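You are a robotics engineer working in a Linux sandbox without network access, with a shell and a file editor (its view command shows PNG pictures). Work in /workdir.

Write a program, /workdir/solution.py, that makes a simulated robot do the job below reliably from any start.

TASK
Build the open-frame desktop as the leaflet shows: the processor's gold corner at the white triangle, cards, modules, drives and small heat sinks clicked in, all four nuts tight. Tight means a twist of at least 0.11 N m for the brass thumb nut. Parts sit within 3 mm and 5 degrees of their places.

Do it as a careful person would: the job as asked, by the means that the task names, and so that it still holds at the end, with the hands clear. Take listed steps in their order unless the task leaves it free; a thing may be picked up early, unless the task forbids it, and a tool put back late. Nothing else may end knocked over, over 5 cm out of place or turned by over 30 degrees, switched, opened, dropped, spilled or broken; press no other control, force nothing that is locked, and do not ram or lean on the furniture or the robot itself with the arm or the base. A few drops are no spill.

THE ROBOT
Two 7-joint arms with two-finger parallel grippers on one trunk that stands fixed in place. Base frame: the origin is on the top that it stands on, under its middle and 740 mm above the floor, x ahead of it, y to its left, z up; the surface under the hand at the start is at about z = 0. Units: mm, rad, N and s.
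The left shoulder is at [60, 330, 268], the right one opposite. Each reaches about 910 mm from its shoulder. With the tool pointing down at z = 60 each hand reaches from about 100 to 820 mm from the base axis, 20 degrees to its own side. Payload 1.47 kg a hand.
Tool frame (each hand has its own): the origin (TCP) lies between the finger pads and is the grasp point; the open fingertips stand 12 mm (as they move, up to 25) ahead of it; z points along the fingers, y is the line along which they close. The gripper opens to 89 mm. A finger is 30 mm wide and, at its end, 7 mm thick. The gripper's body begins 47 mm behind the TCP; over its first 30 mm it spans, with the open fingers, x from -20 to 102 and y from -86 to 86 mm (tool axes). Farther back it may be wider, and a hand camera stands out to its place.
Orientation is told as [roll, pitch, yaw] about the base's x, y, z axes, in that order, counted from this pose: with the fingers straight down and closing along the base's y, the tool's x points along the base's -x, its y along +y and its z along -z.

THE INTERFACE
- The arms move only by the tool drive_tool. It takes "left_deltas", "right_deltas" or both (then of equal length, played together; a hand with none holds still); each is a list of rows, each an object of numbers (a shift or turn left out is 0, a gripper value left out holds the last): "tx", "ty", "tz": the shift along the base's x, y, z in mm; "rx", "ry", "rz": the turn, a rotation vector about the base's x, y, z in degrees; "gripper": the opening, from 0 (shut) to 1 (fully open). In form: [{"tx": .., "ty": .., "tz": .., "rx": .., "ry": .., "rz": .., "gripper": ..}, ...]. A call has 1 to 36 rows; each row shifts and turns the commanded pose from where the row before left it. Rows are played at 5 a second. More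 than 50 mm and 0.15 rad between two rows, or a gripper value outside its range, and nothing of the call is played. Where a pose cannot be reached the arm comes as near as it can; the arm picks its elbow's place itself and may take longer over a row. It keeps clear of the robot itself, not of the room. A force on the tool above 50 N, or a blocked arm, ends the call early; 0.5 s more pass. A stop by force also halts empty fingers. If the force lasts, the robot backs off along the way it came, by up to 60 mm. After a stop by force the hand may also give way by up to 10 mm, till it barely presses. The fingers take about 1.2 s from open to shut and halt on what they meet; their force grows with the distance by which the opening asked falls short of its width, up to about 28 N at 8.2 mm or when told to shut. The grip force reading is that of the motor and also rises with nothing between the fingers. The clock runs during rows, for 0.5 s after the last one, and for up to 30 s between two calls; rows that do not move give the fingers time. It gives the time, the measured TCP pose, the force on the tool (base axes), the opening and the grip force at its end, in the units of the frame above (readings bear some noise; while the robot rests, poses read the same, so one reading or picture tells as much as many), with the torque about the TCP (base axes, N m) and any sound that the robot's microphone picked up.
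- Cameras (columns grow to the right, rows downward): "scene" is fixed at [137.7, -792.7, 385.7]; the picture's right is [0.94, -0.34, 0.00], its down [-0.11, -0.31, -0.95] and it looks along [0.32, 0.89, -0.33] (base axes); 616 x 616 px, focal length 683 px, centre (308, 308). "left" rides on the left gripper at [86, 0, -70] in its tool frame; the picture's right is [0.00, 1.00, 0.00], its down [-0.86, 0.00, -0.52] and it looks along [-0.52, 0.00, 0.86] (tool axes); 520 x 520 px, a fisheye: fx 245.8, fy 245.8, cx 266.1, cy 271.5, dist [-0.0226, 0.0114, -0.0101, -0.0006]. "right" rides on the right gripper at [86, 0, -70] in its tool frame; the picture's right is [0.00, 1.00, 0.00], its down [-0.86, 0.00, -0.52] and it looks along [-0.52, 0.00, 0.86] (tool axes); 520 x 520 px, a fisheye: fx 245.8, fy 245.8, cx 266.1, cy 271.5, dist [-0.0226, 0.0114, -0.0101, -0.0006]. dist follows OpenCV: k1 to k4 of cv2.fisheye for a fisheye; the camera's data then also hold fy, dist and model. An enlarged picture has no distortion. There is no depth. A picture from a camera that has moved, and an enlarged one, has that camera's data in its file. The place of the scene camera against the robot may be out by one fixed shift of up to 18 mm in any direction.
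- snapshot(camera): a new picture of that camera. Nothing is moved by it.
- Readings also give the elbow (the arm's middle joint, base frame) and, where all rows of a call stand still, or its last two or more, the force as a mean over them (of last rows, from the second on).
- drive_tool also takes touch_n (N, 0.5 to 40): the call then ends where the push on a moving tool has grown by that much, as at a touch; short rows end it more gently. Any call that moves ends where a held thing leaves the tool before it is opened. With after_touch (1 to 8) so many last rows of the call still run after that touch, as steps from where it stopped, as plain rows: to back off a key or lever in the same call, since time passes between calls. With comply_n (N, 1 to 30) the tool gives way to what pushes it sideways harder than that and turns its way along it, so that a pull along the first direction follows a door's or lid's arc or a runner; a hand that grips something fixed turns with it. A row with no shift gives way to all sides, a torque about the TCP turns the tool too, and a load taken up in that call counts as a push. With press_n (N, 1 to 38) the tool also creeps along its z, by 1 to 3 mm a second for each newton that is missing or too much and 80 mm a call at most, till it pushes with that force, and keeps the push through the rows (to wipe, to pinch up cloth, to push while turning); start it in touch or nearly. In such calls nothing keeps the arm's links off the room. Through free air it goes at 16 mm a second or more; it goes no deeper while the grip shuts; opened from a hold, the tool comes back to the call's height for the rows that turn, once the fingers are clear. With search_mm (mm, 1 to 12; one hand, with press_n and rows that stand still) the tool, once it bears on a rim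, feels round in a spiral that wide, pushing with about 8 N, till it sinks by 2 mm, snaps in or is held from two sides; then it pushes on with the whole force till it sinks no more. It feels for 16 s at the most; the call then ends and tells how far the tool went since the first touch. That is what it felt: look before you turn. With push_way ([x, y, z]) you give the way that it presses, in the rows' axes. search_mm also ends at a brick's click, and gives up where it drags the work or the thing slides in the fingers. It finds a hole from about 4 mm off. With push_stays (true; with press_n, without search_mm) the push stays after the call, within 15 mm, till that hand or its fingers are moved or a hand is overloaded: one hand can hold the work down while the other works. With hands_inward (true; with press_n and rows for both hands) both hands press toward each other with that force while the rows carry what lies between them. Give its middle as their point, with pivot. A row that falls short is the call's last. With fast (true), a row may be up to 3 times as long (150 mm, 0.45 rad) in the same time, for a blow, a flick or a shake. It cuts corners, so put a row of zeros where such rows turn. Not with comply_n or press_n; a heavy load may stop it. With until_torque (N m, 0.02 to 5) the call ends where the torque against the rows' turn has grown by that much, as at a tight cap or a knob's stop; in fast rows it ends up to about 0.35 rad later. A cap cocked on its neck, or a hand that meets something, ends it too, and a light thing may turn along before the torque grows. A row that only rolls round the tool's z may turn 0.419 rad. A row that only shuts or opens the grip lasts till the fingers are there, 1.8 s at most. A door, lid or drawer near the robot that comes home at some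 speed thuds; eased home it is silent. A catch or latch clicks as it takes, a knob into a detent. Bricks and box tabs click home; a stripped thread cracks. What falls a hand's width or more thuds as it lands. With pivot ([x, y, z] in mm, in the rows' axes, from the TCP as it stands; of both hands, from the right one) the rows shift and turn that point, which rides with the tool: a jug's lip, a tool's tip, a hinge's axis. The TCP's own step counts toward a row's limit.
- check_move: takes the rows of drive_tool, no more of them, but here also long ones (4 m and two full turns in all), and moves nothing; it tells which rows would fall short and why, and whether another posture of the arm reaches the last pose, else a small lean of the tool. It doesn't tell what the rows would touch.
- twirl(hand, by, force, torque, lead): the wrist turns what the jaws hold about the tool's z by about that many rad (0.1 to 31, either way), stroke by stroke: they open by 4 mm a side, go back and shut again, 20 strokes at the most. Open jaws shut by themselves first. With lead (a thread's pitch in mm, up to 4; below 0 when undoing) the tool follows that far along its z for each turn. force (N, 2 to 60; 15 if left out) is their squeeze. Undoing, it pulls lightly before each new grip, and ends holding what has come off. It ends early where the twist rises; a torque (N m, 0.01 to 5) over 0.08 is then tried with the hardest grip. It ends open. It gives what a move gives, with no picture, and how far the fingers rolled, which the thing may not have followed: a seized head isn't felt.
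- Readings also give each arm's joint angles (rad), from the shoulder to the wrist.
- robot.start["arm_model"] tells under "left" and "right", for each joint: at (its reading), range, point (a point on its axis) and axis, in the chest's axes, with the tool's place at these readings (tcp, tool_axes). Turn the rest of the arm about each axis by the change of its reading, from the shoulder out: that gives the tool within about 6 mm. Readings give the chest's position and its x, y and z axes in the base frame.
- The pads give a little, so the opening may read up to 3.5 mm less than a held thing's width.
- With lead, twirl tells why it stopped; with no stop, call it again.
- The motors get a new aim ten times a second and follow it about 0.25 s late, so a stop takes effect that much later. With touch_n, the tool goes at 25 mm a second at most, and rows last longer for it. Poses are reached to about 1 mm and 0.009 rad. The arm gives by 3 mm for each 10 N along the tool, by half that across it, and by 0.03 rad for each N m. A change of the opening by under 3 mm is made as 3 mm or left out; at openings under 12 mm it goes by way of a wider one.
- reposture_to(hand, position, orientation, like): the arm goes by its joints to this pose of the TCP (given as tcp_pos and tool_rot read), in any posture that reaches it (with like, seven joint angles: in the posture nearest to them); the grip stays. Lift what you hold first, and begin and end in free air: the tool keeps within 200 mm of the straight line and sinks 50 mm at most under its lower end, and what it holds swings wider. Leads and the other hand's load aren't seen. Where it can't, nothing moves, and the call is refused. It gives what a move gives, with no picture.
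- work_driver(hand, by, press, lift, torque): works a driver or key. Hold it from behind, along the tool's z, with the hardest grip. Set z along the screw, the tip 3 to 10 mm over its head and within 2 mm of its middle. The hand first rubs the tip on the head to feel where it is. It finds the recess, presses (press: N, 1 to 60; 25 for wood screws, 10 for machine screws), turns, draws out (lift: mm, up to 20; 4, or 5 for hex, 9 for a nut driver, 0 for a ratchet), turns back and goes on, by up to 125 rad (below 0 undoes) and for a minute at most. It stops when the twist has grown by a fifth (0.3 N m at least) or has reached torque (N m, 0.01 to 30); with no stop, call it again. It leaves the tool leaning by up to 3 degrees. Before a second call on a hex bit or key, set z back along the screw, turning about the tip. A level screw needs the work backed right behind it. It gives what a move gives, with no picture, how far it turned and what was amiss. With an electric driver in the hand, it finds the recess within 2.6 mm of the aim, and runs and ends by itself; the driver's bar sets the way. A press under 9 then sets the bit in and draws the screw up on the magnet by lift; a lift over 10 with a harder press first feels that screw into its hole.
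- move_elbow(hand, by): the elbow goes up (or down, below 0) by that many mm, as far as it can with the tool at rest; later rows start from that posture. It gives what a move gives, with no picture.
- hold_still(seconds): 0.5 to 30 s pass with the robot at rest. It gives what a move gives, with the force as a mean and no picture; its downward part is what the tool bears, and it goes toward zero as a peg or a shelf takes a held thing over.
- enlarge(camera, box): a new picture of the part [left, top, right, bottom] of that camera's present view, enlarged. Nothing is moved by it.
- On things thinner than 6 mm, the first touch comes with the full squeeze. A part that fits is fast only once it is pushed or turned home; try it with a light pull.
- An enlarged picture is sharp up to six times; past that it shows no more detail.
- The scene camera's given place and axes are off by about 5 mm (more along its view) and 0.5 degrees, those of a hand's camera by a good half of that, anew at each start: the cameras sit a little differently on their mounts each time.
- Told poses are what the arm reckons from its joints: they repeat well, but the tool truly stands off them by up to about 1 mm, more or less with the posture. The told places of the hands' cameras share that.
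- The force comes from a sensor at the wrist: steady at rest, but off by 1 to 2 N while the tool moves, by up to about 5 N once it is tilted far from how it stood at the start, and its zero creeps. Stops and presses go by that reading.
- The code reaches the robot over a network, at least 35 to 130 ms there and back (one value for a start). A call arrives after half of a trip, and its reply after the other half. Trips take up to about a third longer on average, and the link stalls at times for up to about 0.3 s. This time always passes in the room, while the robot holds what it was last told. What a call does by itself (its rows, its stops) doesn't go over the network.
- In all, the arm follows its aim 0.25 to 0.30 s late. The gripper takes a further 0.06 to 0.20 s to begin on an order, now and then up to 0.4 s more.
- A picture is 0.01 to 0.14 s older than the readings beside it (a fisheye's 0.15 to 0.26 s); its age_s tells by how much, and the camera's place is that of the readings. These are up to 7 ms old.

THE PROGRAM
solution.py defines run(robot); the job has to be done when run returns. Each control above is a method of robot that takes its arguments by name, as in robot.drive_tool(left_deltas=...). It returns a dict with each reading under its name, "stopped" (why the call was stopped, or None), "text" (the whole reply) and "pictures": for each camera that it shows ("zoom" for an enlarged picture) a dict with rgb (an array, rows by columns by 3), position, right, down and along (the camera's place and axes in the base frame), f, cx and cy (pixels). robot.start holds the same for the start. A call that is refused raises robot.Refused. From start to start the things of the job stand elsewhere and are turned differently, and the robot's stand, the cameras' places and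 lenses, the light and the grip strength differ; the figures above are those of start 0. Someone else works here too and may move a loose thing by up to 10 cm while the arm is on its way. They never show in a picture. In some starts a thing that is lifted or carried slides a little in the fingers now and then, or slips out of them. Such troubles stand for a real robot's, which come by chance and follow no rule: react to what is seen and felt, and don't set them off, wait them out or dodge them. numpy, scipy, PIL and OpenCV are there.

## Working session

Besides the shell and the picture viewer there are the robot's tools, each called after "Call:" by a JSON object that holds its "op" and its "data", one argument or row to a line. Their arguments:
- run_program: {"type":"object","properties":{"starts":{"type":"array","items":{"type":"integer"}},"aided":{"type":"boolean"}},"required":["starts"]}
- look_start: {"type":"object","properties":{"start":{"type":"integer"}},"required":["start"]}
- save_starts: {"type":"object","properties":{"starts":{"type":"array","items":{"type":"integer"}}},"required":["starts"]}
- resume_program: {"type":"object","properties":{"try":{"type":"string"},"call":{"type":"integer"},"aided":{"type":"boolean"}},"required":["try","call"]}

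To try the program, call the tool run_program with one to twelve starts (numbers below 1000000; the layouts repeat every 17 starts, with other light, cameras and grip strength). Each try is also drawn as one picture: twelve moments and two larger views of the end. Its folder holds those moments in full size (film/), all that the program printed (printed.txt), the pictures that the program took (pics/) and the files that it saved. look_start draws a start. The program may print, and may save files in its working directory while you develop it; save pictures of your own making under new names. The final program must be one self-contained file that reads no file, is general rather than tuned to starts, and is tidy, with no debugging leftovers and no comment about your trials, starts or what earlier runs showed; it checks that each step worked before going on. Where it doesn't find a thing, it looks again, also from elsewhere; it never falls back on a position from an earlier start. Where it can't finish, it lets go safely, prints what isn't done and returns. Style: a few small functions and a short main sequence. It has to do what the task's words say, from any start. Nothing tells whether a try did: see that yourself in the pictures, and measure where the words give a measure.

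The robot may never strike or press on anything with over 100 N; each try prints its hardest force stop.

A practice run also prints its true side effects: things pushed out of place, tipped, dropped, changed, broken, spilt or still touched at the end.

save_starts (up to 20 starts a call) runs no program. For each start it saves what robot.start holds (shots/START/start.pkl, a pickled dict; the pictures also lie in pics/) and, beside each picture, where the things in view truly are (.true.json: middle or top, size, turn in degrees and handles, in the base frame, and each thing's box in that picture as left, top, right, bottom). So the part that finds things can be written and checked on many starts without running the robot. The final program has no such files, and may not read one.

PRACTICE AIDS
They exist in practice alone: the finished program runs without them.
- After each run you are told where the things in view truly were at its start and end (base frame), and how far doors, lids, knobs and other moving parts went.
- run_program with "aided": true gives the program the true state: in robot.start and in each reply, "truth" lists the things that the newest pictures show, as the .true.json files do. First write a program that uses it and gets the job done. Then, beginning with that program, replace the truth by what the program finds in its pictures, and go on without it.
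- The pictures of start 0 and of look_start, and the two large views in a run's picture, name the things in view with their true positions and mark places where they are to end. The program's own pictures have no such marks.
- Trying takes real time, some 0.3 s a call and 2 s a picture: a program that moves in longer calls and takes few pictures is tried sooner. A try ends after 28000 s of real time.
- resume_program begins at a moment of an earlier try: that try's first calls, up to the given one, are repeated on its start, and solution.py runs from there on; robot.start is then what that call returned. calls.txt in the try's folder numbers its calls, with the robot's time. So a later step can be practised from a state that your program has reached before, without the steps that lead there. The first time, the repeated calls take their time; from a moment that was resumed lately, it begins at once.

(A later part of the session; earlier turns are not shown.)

```bash
cd /workdir && python3 lg.py 026_start64 1 -v | sed -n 3,14p | cut -c1-200;  python3 lg.py 026_start76 1 -v | sed -n 3,14p | cut -c1-200; python3 lg.py 026_start64 6 -v | sed -n 3,14p | cut -c1-200; python3 lg.py 026_start64 14 -v | sed -n '22,75p' | cut -c1-190
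```

```text
STATE 1 call 128 real 790 cpu 119
search chipset heat sink r22 q0.60 at [151.2,-293.6,6.8] up [0.0,0.0,1.0] err [-0.8,0.4,-0.2] (5.6s)
choose chipset heat sink left [(34.0,[0.0,-23.0,31.0],[0.0,0.26,-0.97],2.6)] (1.5s)
  136 t236 drive l 1x{gripper: 0.47} {} -> [307.6,329.8,621.0] F [0.0,0.2,-0.2] g 41.6 
  fit take #140 q0.62 d [0.47,-1.26,-0.1] [0.2,0.1,0.0] f1487 err [-0.3,-0.9,-0.3]
  141 t245 drive l 2x{tx: -3.61,ty: 1.52,tz: -19.54,rx: 0.19,ry: 0.1,rz: 0.03} {} -> [179.6,-315.4,74.5] F [0.2,0.3,0.1] g 41.6 
  142 t246 drive l 12x{tx: -9.53,ty: 6.9,tz: -43.44} {touch_n: 5} -> [176.5,-313.0,60.6] F [-0.2,0.1,0.0] g 41.6 
  143 t248 drive l 1x{gripper: 0.51} {} -> [176.5,-313.0,60.6] F [-0.2,0.1,0.2] g 45.5 
  144 t249 drive l 5x{tx: 19.73,ty: -14.3,tz: 92.32,rx: -0.15,ry: -0.07,rz: 0.06} {} -> [191.2,-322.4,127.1] F [-0.4,0.2,0.3] g 45.5 
take TROUBLE the fingers missed the chipset heat sink
SAY chipset heat sink: the fingers missed the chipset heat sink
search chipset heat sink r22 q0.58 at [151.3,-293.8,6.6] up [0.0,0.0,1.0] err [-0.7,0.2,-0.4] (9.8s)
STATE 1 call 131 real 753 cpu 116
search chipset heat sink r22 q0.71 at [398.1,-201.3,6.8] up [0.0,0.0,1.0] err [1.1,-0.3,-0.2] (7.6s)
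choose chipset heat sink left [(34.0,[0.0,0.0,30.0],[0.0,0.0,-1.0],0.9)] (1.8s)
  139 t233 drive l 1x{gripper: 0.47} {} -> [307.1,330.0,621.5] F [0.1,-0.4,0.9] g 41.9 
  fit take #144 q0.66 d [0.09,0.55,0.01] [0.1,0.0,0.1] f1478 err [1.2,0.2,-0.2]
  145 t242 drive l 2x{tx: 0.03,ty: 0.46,tz: -19.99,rx: 0.08,ry: -0.04,rz: 0.12} {} -> [398.4,-200.9,75.8] F [-0.3,-0.4,0.7] g 41.9 
  146 t245 drive l 12x{tz: -45.0} {touch_n: 5} -> [398.5,-200.6,31.2] F [-0.4,-0.4,0.9] g 41.9 
  147 t246 drive l 1x{gripper: 0.0} {} -> [398.5,-200.5,31.1] F [-0.2,-0.3,0.7] g 0.0 
  148 t248 drive l 1x{gripper: 0.47} {} -> [398.5,-200.5,31.1] F [-0.3,-0.4,0.6] g 42.5 
  149 t249 drive l 4x{tx: 0.43,ty: 0.32,tz: 65.92,rx: -0.1,ry: 0.11,rz: -0.07} {} -> [398.7,-200.3,97.6] F [0.0,-0.2,0.8] g 42.5 
take TROUBLE the fingers missed the chipset heat sink
SAY chipset heat sink: the fingers missed the chipset heat sink
STATE 6 call 405 real 1609 cpu 204
search thumb nut r22 q0.53 at [326.8,-139.4,5.6] up [0.0,0.0,1.0] err  (2.5s)
choose thumb nut left [(17.6,[0.0,0.0,30.0],[0.0,0.0,-1.0],1.2)] (5.3s)
  414 t874 drive l 1x{gripper: 0.29} {} -> [307.2,330.2,621.1] F [0.3,0.8,0.4] g 26.4 
  fit take #418 q0.56 d [0.13,-1.16,-0.03] [-0.1,-0.3,-0.5] f1482 err 
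  419 t880 drive l 2x{tx: -0.25,ty: -1.0,tz: -20.03,rx: -0.12,ry: -0.31,rz: -0.5} {} -> [327.0,-139.8,75.5] F [0.4,0.4,0.8] g 26.4 
  420 t884 drive l 12x{tx: 0.24,ty: -0.09,tz: -45.0} {touch_n: 5} -> [326.6,-140.5,30.9] F [0.0,0.9,0.6] g 26.4 
  421 t885 drive l 1x{gripper: 0.0} {} -> [326.6,-140.5,30.8] F [0.2,0.9,0.6] g 0.0 
  422 t887 drive l 1x{gripper: 0.29} {} -> [326.6,-140.5,30.8] F [0.2,1.4,0.6] g 26.1 
  423 t888 drive l 4x{tx: -0.6,ty: 0.23,tz: 65.81,rx: -0.04,ry: -0.09,rz: 0.03} {} -> [325.7,-139.7,96.5] F [0.2,0.9,0.3] g 26.1 
take TROUBLE the fingers missed the thumb nut
SAY thumb nut: the fingers missed the thumb nut
  948 t2185 drive l 4x{tx: 17.57,ty: 61.33,tz: 9.35,rx: 0.06,ry: 0.02} {} -> [221.5,257.7,191.7] F [1.5,-0.3,0.2] g 30.4 
  fit check_hold #950 q0.30 d [0.8,-0.86,2.99] [0.3,-0.4,0.0] f344 err [-4.1,2.7,-2.5]
choose network card right [(11.6,[4.0,13.0,47.0],[-0.01,-0.01,-1.0],0.0)] (0.0s)
  fit check_hold #954 q0.20 d [-0.08,0.24,-0.12] [0.1,0.1,0.0] f338 err [-5.1,1.5,-1.7]
  fit check_frame #956 q0.47 d [0.26,-0.01,0.19] [0.2,-0.1,0.0] f566 err 
  957 t2199 drive r 7x{tx: 0.32,ty: 0.03,tz: -32.72,rx: 0.2} {touch_n: 4} -> [249.7,-15.5,83.7] F [-1.5,1.3,1.4] g 10.6 
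  fit check_hold #959 q0.19 d [-0.15,0.0,-0.3] [0.0,0.1,0.0] f338 err [-4.7,1.0,-1.3]
  fit check_frame #961 q0.43 d [-0.09,-0.12,0.19] [0.1,-0.1,0.0] f472 err 
  962 t2205 drive r 4x{tx: -0.07,ty: -0.17,tz: -5.44,rx: 0.08,rz: -0.03} {touch_n: 4} -> [249.8,-15.2,78.1] F [-1.3,1.2,1.5] g 10.6 
HEIGHT feel [1.0,0.3,8.6]
  963 t2207 drive r 7x{tz: -16.48} {touch_n: 4} -> [250.1,-15.6,69.4] F [-1.5,0.9,1.8] g 10.6 {'stopped': ' touch'}
HEIGHT feel [0.5,0.0,-0.1]
HEIGHT feel [0.5,0.0,-0.1]
  964 t2208 drive r 1x{tz: -2.0} {} -> [250.1,-15.5,69.3] F [-2.6,-0.6,6.6] g 10.6 
  965 t2208 drive r 1x{tx: -0.11,ty: -0.22,tz: -3.2} {} -> [250.3,-15.4,69.2] F [-4.3,-3.3,14.1] g 10.6 
  966 t2209 drive r 1x{tx: -0.42,ty: -0.56,tz: -4.0} {} -> [250.3,-15.4,69.1] F [-6.0,-5.7,22.9] g 10.6 
  967 t2210 drive r 1x{tx: -0.59,ty: -0.8,tz: -1.96} {} -> [250.2,-15.4,69.0] F [-6.8,-6.1,26.9] g 10.6 
  968 t2211 drive r 2x{tx: 1.22,ty: 1.78,tz: 10.76,rx: -0.14,ry: -0.39} {} -> [250.5,-15.5,69.3] F [-1.9,0.0,4.8] g 10.6 
HEIGHT set_ [0.7,-0.4,-0.2]
  969 t2213 drive r 1x{gripper: 0.21} {} -> [250.7,-15.5,68.2] F [-1.2,1.3,1.5] g 18.5 
  970 t2214 drive r 4x{tx: -0.06,ty: 0.26,tz: 64.2,rx: 0.14,ry: 0.39} {} -> [250.4,-15.4,132.9] F [-1.1,1.6,1.2] g 18.5 
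  971 t2216 drive r 1x{gripper: 0.0} {} -> [250.5,-15.5,132.7] F [-1.2,1.5,1.3] g 0.0 
  fit check_frame #974 q0.31 d [0.16,1.0,-0.36] [0.1,0.0,0.0] f735 err 
  975 t2221 drive r 4x{tx: 0.34,ty: 0.79,tz: -28.64,rx: 0.12,ry: 0.05,rz: 0.04} {touch_n: 4} -> [262.4,-20.8,127.2] F [-0.9,1.2,1.5] g 0.0 
  976 t2223 drive r 11x{tz: -26.0} {touch_n: 4} -> [262.4,-19.9,111.6] F [-1.5,1.0,2.4] g 0.0 {'stopped': ' touch'}
  977 t2224 drive r 1x{tz: -2.0} {} -> [262.8,-19.6,111.4] F [-1.5,0.5,5.2] g 0.0 
  978 t2225 drive r 1x{tx: -0.28,ty: -0.26,tz: -2.7} {} -> [263.2,-19.7,111.2] F [-1.7,0.0,9.2] g 0.0 
  979 t2226 drive r 1x{tx: -0.58,ty: -0.24,tz: -3.7} {} -> [264.4,-18.2,110.9] F [-2.2,0.5,15.5] g 0.0 
  980 t2226 drive r 1x{tx: -1.0,ty: -1.0,tz: -4.0} {} -> [264.1,-17.0,110.5] F [-2.0,1.3,21.8] g 0.0 
  981 t2228 drive r 1x{tx: -1.0,ty: -1.0,tz: -4.0} {} -> [263.7,-16.9,109.8] F [-2.1,0.5,3.1] g 0.0 {'stopped': ' the force on the tool passed its limit at 50 N (the re'}
  982 t2228 drive r 1x{tx: -0.97,ty: -1.0,tz: -2.17} {} -> [263.8,-16.8,109.7] F [-1.5,1.5,4.9] g 0.0 
  983 t2229 drive r 1x{tx: -0.98,ty: -1.0,tz: -2.62} {} -> [263.8,-16.9,109.6] F [-2.1,0.4,10.6] g 0.0 
  984 t2230 drive r 1x{tx: -1.0,ty: -1.0,tz: -4.0} {} -> [263.7,-17.0,109.4] F [-2.5,-0.2,17.8] g 0.0 
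  985 t2231 drive r 1x{tx: -1.0,ty: -1.0,tz: -4.0} {} -> [263.6,-17.0,109.3] F [-1.5,-2.4,23.9] g 0.0 
  986 t2232 drive r 1x{tx: -0.84,ty: -1.0,tz: -4.0} {} -> [263.5,-17.1,109.3] F [-3.1,-4.7,32.1] g 0.0 
  987 t2232 drive r 1x{tx: -0.93,ty: -1.0,tz: -4.0} {} -> [263.4,-17.2,109.3] F [-3.3,-5.0,39.0] g 0.0 
  988 t2233 drive r 1x{tx: -0.88,ty: -1.0,tz: -2.16} {} -> [263.4,-17.3,109.2] F [-3.3,-5.1,42.4] g 0.0 
  989 t2234 drive r 1x{tx: -0.88,ty: -1.0,tz: -0.8} {} -> [263.3,-17.3,109.2] F [-3.0,-4.4,43.6] g 0.0 
  990 t2236 drive r 5x{tx: 7.08,ty: 7.6,tz: 23.16,rx: 1.39,ry: -1.12,rz: -0.15} {} -> [263.4,-17.4,109.8] F [-2.5,0.5,5.1] g 0.0 
  991 t2237 drive r 4x{tx: -0.47,ty: -3.36,tz: 46.8,rx: -2.09,ry: 1.91,rz: 0.16} {} -> [263.0,-21.0,155.7] F [-1.3,1.5,1.3] g 0.0 
press_home PRESSED False (33.6s)
  992 t2238 drive r 1x{gripper: 0.0} {} -> [263.1,-20.9,155.5] F [-1.4,1.5,1.3] g 0.0 
  fit check_frame #995 q0.29 d [0.15,0.32,-0.15] [0.0,0.0,0.0] f736 err 
  996 t2242 drive r 4x{tx: 0.12,ty: 0.28,tz: -28.21,rx: 0.03} {touch_n: 4} -> [262.8,-20.2,127.4] F [-0.9,1.5,1.5] g 0.0 
  997 t2244 drive r 11x{tz: -26.0} {touch_n: 4} -> [262.8,-20.0,109.9] F [-1.2,0.9,2.2] g 0.0 {'stopped': ' touch'}
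  998 t2245 drive r 1x{tz: -2.0} {} -> [262.8,-20.0,109.8] F [-2.2,-0.5,5.9] g 0.0 
  999 t2246 drive r 1x{tx: -0.1,ty: -0.14,tz: -2.92} {} -> [262.8,-20.0,109.5] F [-4.4,-3.9,13.1] g 0.0 
  1000 t2246 drive r 1x{tx: -0.32,ty: -0.48,tz: -4.0} {} -> [262.8,-20.0,109.4] F [-5.5,-5.3,19.4] g 0.0 
  1001 t2247 drive r 1x{tx: -0.43,ty: -0.62,tz: -4.0} {} -> [262.7,-20.2,109.2] F [-8.3,-9.5,28.9] g 0.0 
  1002 t2248 drive r 1x{tx: -0.64,ty: -0.9,tz: -4.0} {} -> [262.7,-20.3,109.1] F [-8.7,-10.2,36.3] g 0.0 
  1003 t2249 drive r 1x{tx: -0.68,ty: -0.9,tz: -3.16} {} -> [262.7,-20.4,109.1] F [-9.5,-11.4,42.2] g 0.0 
  1004 t2250 drive r 1x{tx: -0.76,ty: -0.95,tz: -0.8} {} -> [262.6,-20.5,109.1] F [-8.7,-10.4,43.5] g 0.0 
  1005 t2251 drive r 4x{tx: 2.73,ty: 3.49,tz: 20.08,rx: 0.79,ry: -0.43} {} -> [262.7,-20.5,109.6] F [-2.2,-0.1,5.1] g 0.0 
  1006 t2252 drive r 4x{tx: 0.35,ty: 0.12,tz: 46.68,rx: -0.89,ry: 0.4,rz: 0.1} {} -> [263.3,-20.5,156.0] F [-1.1,1.5,1.4] g 0.0 
```

```bash
cd /workdir; wc src/*; cat src/k_work.py; cat src/l_main.py
```

```text
   159    774   6309 src/a_geometry.py
   107    740   6137 src/b_shapes.py
   459   3264  26627 src/c_vision.py
   114    892   6344 src/d_arm.py
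   192   1164  10521 src/e_robot.py
   103    995   6341 src/f_models.py
   247   1608  12142 src/g_parts.py
    71    400   3694 src/h_bench.py
   207   1243  10743 src/i_find.py
   106    742   6451 src/j_plan.py
   355   1886  16226 src/k_work.py
    25    115   1081 src/l_main.py
  2145  13823 112616 total
# ---------------------------------------------------------------- handling parts

def measure(thing, view, spread, wide, others, axes=np.eye(4), stretch=0.0, rivals=()):
    """A thing's pose and quality of fit in one view."""
    def fitted(guess, leeway):
        return fit(thing.shape, guess, [view], np.array(leeway), others, axes, stretch=stretch)

    return refit(fitted, thing.place, spread, wide, rivals)


def take(bench, arm, part, grip, joints):
    """Closes the hand on a part that lies ready or that the other hand shows. Gives the force on the empty hand."""
    width, expected = grip.widths[0], part.place
    arm.open_to(width + 2 * SLACK)
    try:
        arm.travel(joints, bench.scene(arm))
    except Trouble:
        part.shun(arm, grip)
        raise
    others = bench.sights(part) + [(hand_shape(round(arm.other.gap)), arm.other.place)]
    height, tilt = (1.5, 0.015) if arm.other.held or part.strayed else (0.4, 0.005)
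    yaw = 0.005 if part.base in bench.racks else 0.03
    place, quality = measure(part, arm.look_at(part.outline(8)), [1.5, 1.5, height, tilt, tilt, yaw],
                             [4, 4, 2 * height, 0.04, 0.04, 3 * yaw], others, stretch=part.stretch)
    part.put(place, part.base)
    if quality < 0.1 or not part.is_near(expected, 7, 0.3):
        raise Trouble(f"the {part.name} is no longer where it was")

    def pinched(short):
        return part.body.at(place).clearance(between_fingers(width).at(backed(tool, short))) < 0

    tool = place @ grip.tools[0]
    free, idle, shallow = arm.slide(backed(tool, 45), speed=80), arm.force, not pinched(4.5)
    free = free and arm.slide(backed(tool, 1.5 * shallow), speed=20, touch_n=5)
    if free and shallow:
        arm.open_to(width + SLACK)
        free = arm.slide(backed(tool, -3), speed=8, touch_n=4)
    if not free:
        arm.slide(backed(arm.place, 0.5))
    short = placed(inv(arm.place), tool[:3, 3])[2]
    if pinched(short + 1.5):
        arm.open_to(0)
        if max(0.25, width - 4) < arm.gap < width + 4.5:
            arm.held, arm.held_gap, part.tried = part, arm.gap, []
            part.put(backed(arm.place, -short) @ inv(grip.tools[0]), arm)
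            return idle
    part.shun(arm, grip)
    withdraw(arm, max(width, arm.gap - SLACK))
    raise Trouble(f"the fingers missed the {part.name}")


def withdraw(arm, width):
    """Opens the hand and takes it back."""
    arm.held = None
    arm.open_to(width + 2 * SLACK)
    arm.slide(backed(arm.place, APPROACH), speed=100)


def check_hold(bench, arm):
    """Measures how the part sits in the hand, where it may have slid or turned. Tells whether that is about as it was."""
    part, expected, closing = arm.held, arm.held.place, arm.place[:3, 1]
    if part.hidden_by(arm):
        return True
    pads, down = pose(placed(arm.place, (fingertip(arm.gap) - 8) * Z)), closing[2] * closing - Z
    slid = np.array([pads @ pose(way * down, turn * closing) @ inv(pads) @ expected
                     for way, turn in itertools.product((0, 6, 12, 18, 24), (-0.2, 0, 0.2))])
    rivals = [*slid[part.body.at(slid).clearance(between_fingers(arm.gap).at(arm.place)) < 0], *(expected @ turn for turn in part.lookalikes)]
    view = arm.look_at(part.outline(8))
    place, quality = measure(part, view, [0.7, 0.3, 1.2, 0.008, 0.015, 0.008], [4, 0.4, 4, 0.012, 0.12, 0.012],
                             bench.sights(part), arm.place, part.stretch, rivals)
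    if quality > 0.1:
        part.put(part.marked(place, view), arm)
    return part.is_near(expected, 6, 0.15)


def check_frame(bench, arm, seat):
    """Measures where the frame stands, by the camera that is to guide the hand. Tells whether it showed there clearly."""
    frame, others = bench.frame, bench.sights(bench.frame)
    if seat[2, 3] > bench.fan.seat[2, 3]:
        frame, others = bench.frame_with_fan, bench.sights(bench.frame, bench.fan)
        frame.put(bench.frame.place)
    points = frame.shape.edges[0]
    view = arm.look_at(placed(frame.place, points[np.linalg.norm((points - seat[:3, 3])[:, :2], axis=1) < 75]), 115)
    place, quality = measure(frame, view, [1.2, 1.2, 0.6, 0.003, 0.003, 0.005], [4, 4, 0.6, 0.003, 0.003, 0.02], others)
    bench.frame.put(place)
    return quality > 0.16


def is_in_seat(bench, part):
    return any(part.is_near(raised(bench.frame.place @ seat, 2), 4, 0.3) for seat in part.seats)


def lies_home(bench, part):
    """Tells whether the part is one that is only laid in, and lies where it should."""
    loose = not part.clicks and not isinstance(part, Nut)
    return loose and any(part.is_near(bench.frame.place @ seat, 2, 3 * DEG) for seat in part.seats)


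def pick(bench, part):
    """Finds the part and lifts it. Tells whether it did, or else the part lies home or holds fast in its seat."""
    views = locate(bench, part)
    part.put(part.marked(part.place, views[0]))
    if lies_home(bench, part):
        return False
    part.tried.append(part.middle)
    arm, (grip, *_) = choose(bench, part, [(arm, at_pick(bench, arm, part, part.grips)[0]) for arm in bench.arms])
    usable_grip, joints = at_pick(bench, arm, part, grip)
    if np.isinf(usable_grip.costs[0]):
        part.shun(arm, grip)
        raise Trouble(f"the {part.name} is out of reach")
    in_seat = is_in_seat(bench, part)
    on_rack = min(part.body.at(part.place).clearance(rack.body.at(rack.place)) for rack in bench.racks) < 2
    pull = 1.7 + part.shape.radius / 60 if on_rack else 4 if in_seat else 12
    bench.make_way(arm)
    idle, start = take(bench, arm, part, grip, joints[0])[2], arm.place
    if arm.slide(raised(start, 22), speed=25, touch_n=pull + 2.5 + max(0, arm.force[2] - idle)) and idle - arm.force[2] < pull:
        arm.slide(raised(start, LIFT), speed=80)
        return True
    arm.slide(start, speed=25, touch_n=10)
    part.put(part.place)
    part.shun(arm, grip)
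    withdraw(arm, arm.gap)
    if not in_seat:
        raise Trouble(f"the {part.name} sticks")
    return False


def held_grip(arm):
    return Grips(inv(arm.held.local)[None], np.array([arm.gap + 1]), np.zeros(1))


def hand_over(bench, giver, grip):
    part = giver.held
    give_joints, take_joints = meeting(bench, giver, part, grip)
    bench.go(giver, give_joints)
    if check_hold(bench, giver):
        take(bench, giver.other, part, grip, take_joints)
        withdraw(giver, giver.gap)


def regrip(bench, part):
    """Passes the part from hand to hand till it is held so that it can go in."""
    for _ in range(5):
        arm = part.base
        check_hold(bench, arm)
        _, (_, *onward) = choose(bench, part, [(arm, held_grip(arm))])
        if not onward:
            return
        hand_over(bench, arm, onward[0])
    raise Trouble(f"the {part.name} keeps changing hands")


def lay_down(bench, arm):
    """Puts what the hand holds on a free spot of the table."""
    hand, scene = arm.hand(), bench.scene(arm, parked=True)
    spots = pose(RNG.uniform((170, -350, 0), (480, 550, 0), (400, 3)))
    spots = spots[np.argsort(-Boxes.of([(-30, 30, -30, 30, 45, 50)]).at(spots).clearance(scene, 90).round())[:40]]
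    reach = (hand.poses[:, 2, 3] + hand.extent()[:, 2]).max()
    tools = spots @ downward(reach * Z, RNG.uniform(-np.pi, np.pi, len(spots)))
    joints, found = arm.postures([raised(tools, 25), tools], hand, scene, 15)
    if not found.any():
        raise Trouble(f"there is no room to put the {arm.held.name} down")
    bench.go(arm, joints[found.argmax()])
    arm.lower(40)
    arm.lose()
    withdraw(arm, arm.gap + 20)


# ---------------------------------------------------------------- setting parts in

def height_above(bench, part, seat):
    return part.middle[2] - placed(bench.frame.place @ seat, part.shape.middle)[2]


def offer(bench, arm, doubting=True):
    """Brings the held part just above its seat, and gives that seat."""
    part = arm.held
    costs, (seat,), (joints,) = at_seat(bench, arm, part, held_grip(arm))
    if np.isinf(costs[0]):
        raise Trouble(f"the {part.name} cannot be set in as it is held")
    bench.go(arm, joints)
    for height in (8, 3):
        if not check_hold(bench, arm):
            arm.slide(raised(arm.place, part.depth + HOVER - height_above(bench, part, seat)), speed=50)
            raise Trouble(f"the {part.name} has moved in the fingers")
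        if not check_frame(bench, arm, seat) and doubting and height > 3:
            follow(bench, bench.frame, views_round(bench, bench.frame, 2))
            return offer(bench, arm, False)
        arm.slide(raised(bench.frame.place @ seat, part.depth + height) @ inv(part.local), speed=3 * height, touch_n=4)
    return seat


def feel_in(bench, arm, seat):
    """Lowers the held part into its seat. It feels for the mouth if it lands on the rim, and rocks if it jams there."""
    part, clicks, mouth = arm.held, arm.clicks, raised(bench.frame.place @ seat, arm.held.depth)
    foot = np.r_[placed(mouth, part.shape.middle)[:2], bench.frame.place[2, 3] + part.seat[2, 3] + part.depth]
    for way in (None, 2.5, Z, arm.place[:3, 1], 4, Z):
        if np.ndim(way):
            arm.rock(foot, 1.6 * DEG * way)
        elif way:
            arm.feel_round(way)
        arm.lower(height_above(bench, part, seat) + 8)
        if arm.clicks > clicks or height_above(bench, part, seat) < part.entered:
            break
    if isinstance(part, Nut):
        arm.feel_round(2.5)
    missed = height_above(bench, part, seat) >= part.entered or np.linalg.norm((part.middle - foot)[:2]) > 4
    if missed and arm.clicks == clicks and not part.hidden_by(arm):
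        arm.slide(raised(arm.place, part.depth + HOVER - height_above(bench, part, seat)), speed=30)
        raise Trouble(f"the {part.name} does not go in")


def stand_over(bench, part, height, gap, cost_of):
    """Brings the nearest hand that can over the part's seat, fingers down. Gives it, and its pose with their tips at height."""
    tools = part.seat @ downward((height + fingertip(gap)) * Z, np.arange(0, 360, 15) * DEG)
    for arm in sorted(bench.arms, key=lambda arm: np.linalg.norm(arm.place[:3, 3] - part.middle)):
        scene, lowest = bench.scene(arm, part, parked=True), bench.frame.place @ tools
        joints, found = arm.postures([raised(lowest, 40), lowest], hand_boxes(gap), scene, 5)
        costs = np.where(found & (hand_boxes(gap).at(lowest).clearance(scene) > 2), cost_of(arm, tools, joints), np.inf)
        if np.isfinite(costs.min()):
            arm.open_to(gap)
            bench.go(arm, joints[costs.argmin()])
            check_frame(bench, arm, part.seat)
            return arm, bench.frame.place @ tools[costs.argmin()]
    raise Trouble(f"no hand gets at the {part.name}")


def press_home(bench, part):
    """Presses on the part with shut fingertips that lie across it. Tells whether it clicked."""
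    def cost_of(arm, tools, joints):
        crossing = np.abs(tools[:, 0, 0])
        return np.where(crossing > 0.6, np.abs(joints - arm.joints).max(1) - 3 * crossing, np.inf)

    arm, lowest = stand_over(bench, part, part.shape.high[2] - 3, 0, cost_of)
    clicks = arm.clicks
    if arm.slide(raised(lowest, 12), speed=40, touch_n=4) and not arm.lower(26):
        arm.slide(raised(lowest, 40), speed=60)
        return False
    arm.press(42)
    arm.slide(raised(lowest, 40), speed=60)
    return arm.clicks > clicks


def roll_home(bench, coin):
    """Rolls a coin cell that stands loose in its socket on by steps, and presses after each. Tells whether it clicked."""
    def cost_of(arm, tools, joints):
        return np.where(np.abs(tools[:, 0, 1]) > 0.99, strain(joints), np.inf)

    arm, upright = stand_over(bench, coin, 13, 3 + 2 * SLACK, cost_of)
    before, after = (pose(coin.middle, way * 12 * DEG * upright[:3, 1]) @ pose(-coin.middle) @ upright for way in (-1, 1))
    clicks = arm.clicks
    arm.slide(raised(before, 15), speed=40)
    for _ in range(22):
        arm.slide(before, speed=20, touch_n=6)
        arm.open_to(0)
        if arm.clicks > clicks or not 2 < arm.gap < 5:
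            break
        arm.slide(raised(after, 4), speed=25, touch_n=8)
        arm.lower(5)
        arm.press(30)
        arm.open_to(3 + 2 * SLACK)
    withdraw(arm, 3)
    return arm.clicks > clicks


def click_in(bench, part):
    """Makes a part click that stands in its seat. Tells whether it did."""
    return press_home(bench, part) or (roll_home if isinstance(part, Coin) else press_home)(bench, part)


def turn_nut(arm, nut, lowest, way):
    """Turns a nut by one stroke, in the middle of the wrist's range, where the elbow keeps still. Tells what stopped it."""
    height = max(0.5, 3.5 - nut.turned * nut.pitch / (2 * np.pi))
    if not arm.slide(raised(lowest, height) @ pose(turn=-way * nut.stroke / 2 * Z), speed=25, touch_n=5):
        return "a touch"
    reply = arm.call("twirl", hand=arm.side, by=way * nut.stroke, lead=way * nut.pitch, torque=0.16)
    nut.turned += way * max(0.5, abs(reply.get("fingers rolled", 0)))
    return reply["stopped"] or ""


def screw_down(bench, nut):
    """Turns a nut down its stud, and tells whether it is tight. One that jams early is undone again."""
    arm, lowest = stand_over(bench, nut, 3.5, nut.width + 2 * SLACK, lambda arm, tools, joints: strain(joints) + np.abs(joints[:, 6]))
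    seen = lowest = levelled(lowest, lowest[2, 3])
    stop = ""
    while nut.turned < 64 and (not stop or "too hard" in stop):
        stop = turn_nut(arm, nut, lowest, 1)
        drawn = (0.6 * lowest + 0.4 * arm.place - seen)[:3, 3] * [1, 1, 0]  # the stud draws the hand toward its axis
        lowest = pose(drawn.clip(-3.5, 3.5)) @ seen
    jammed = "torque" in stop and nut.turned < 24
    while jammed and nut.turned > -3 and not turn_nut(arm, nut, lowest, -1):
        pass
    withdraw(arm, nut.width)
    return "torque" in stop and not jammed


def is_seated(bench, arm, part):
    """Tells whether the part shows at its place."""
    view, seat = arm.look_at(part.outline(8)), part.place
    place, quality = measure(part, view, [0.8, 0.8, 0.5, 0.008, 0.008, 0.01], [3, 3, 2, 0.08, 0.08, 0.06], bench.sights(part), stretch=part.stretch)
    part.put(part.marked(place, view))
    seated = quality > 0.15 and part.is_near(seat, part.leeway, 4 * DEG)
    part.put(seat, bench.frame)
    return seated


def set_in(bench, arm):
    """Sets the held part into its seat, makes it fast and lets go. Tells whether it is home."""
    part, clicks = arm.held, arm.clicks
    seat, width = offer(bench, arm), arm.gap
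    feel_in(bench, arm, seat)
    if isinstance(part, Nut):
        part.turned = 0.0
    elif arm.clicks == clicks:
        arm.press(26 if part.clicks else 7)
    height, part.strayed = height_above(bench, part, seat), True
    part.put(bench.frame.place @ seat, bench.frame)
    withdraw(arm, width)
    if isinstance(part, Nut):
        return screw_down(bench, part)
    if part.clicks:
        return arm.clicks > clicks or click_in(bench, part)
    return height < part.down and is_seated(bench, arm, part)


def make_fast(bench, part):
    """Finishes a part that has caught in its seat by itself. Tells whether it is home."""
    part.put(part.place, bench.frame)
    if isinstance(part, Nut):
        return screw_down(bench, part)
    if part.clicks:
        return press_home(bench, part) or height_above(bench, part, part.seat) < 1.5
    return lies_home(bench, part)


def install(bench, part):
    """Gets a part into its place, taking it up again from wherever a failed attempt has left it."""
    failures = 0
    for _ in range(9):
        try:
            if isinstance(part.base, Arm) or pick(bench, part):
                regrip(bench, part)
                part.done = set_in(bench, part.base)
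            else:
                part.done = make_fast(bench, part)
            if part.done:
                return
            raise Trouble(f"the {part.name} is not home")
        except (Trouble, ValueError) as trouble:
            print(f"{part.name}: {trouble}")
            failures = failures + 1 if isinstance(part.base, Arm) else 0
        if failures > 1:
            part.shun(part.base, held_grip(part.base))
            with contextlib.suppress(Trouble):
                lay_down(bench, part.base)
def is_blocked(bench, part):
    """Tells whether another part lies on this one, or no grip gets at it."""
    covered = any(part.body.at(raised(part.place, 15)).clearance(other.body.at(other.place)) < 0
                  and other.middle[2] > part.middle[2] for other in bench.parts if other is not part)
    return covered or all(np.isinf(at_pick(bench, arm, part, part.grips)[0].costs.min()) for arm in bench.arms)


def run(robot):
    bench = Bench(robot)
    try:
        survey(bench)
        for step in bench.steps:
            for part in sorted(step, key=lambda part: is_blocked(bench, part)):
                install(bench, part)
            if not all(part.done for part in step):
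                break
    except Exception as trouble:
        print(trouble)
    for arm in bench.arms:
        with contextlib.suppress(Trouble):
            if arm.held:
                lay_down(bench, arm)
            bench.park(arm)
    undone = [part.name for part in bench.parts if not part.done]
    print("Not done: " + ", ".join(undone) if undone else "The desktop is built.")
```

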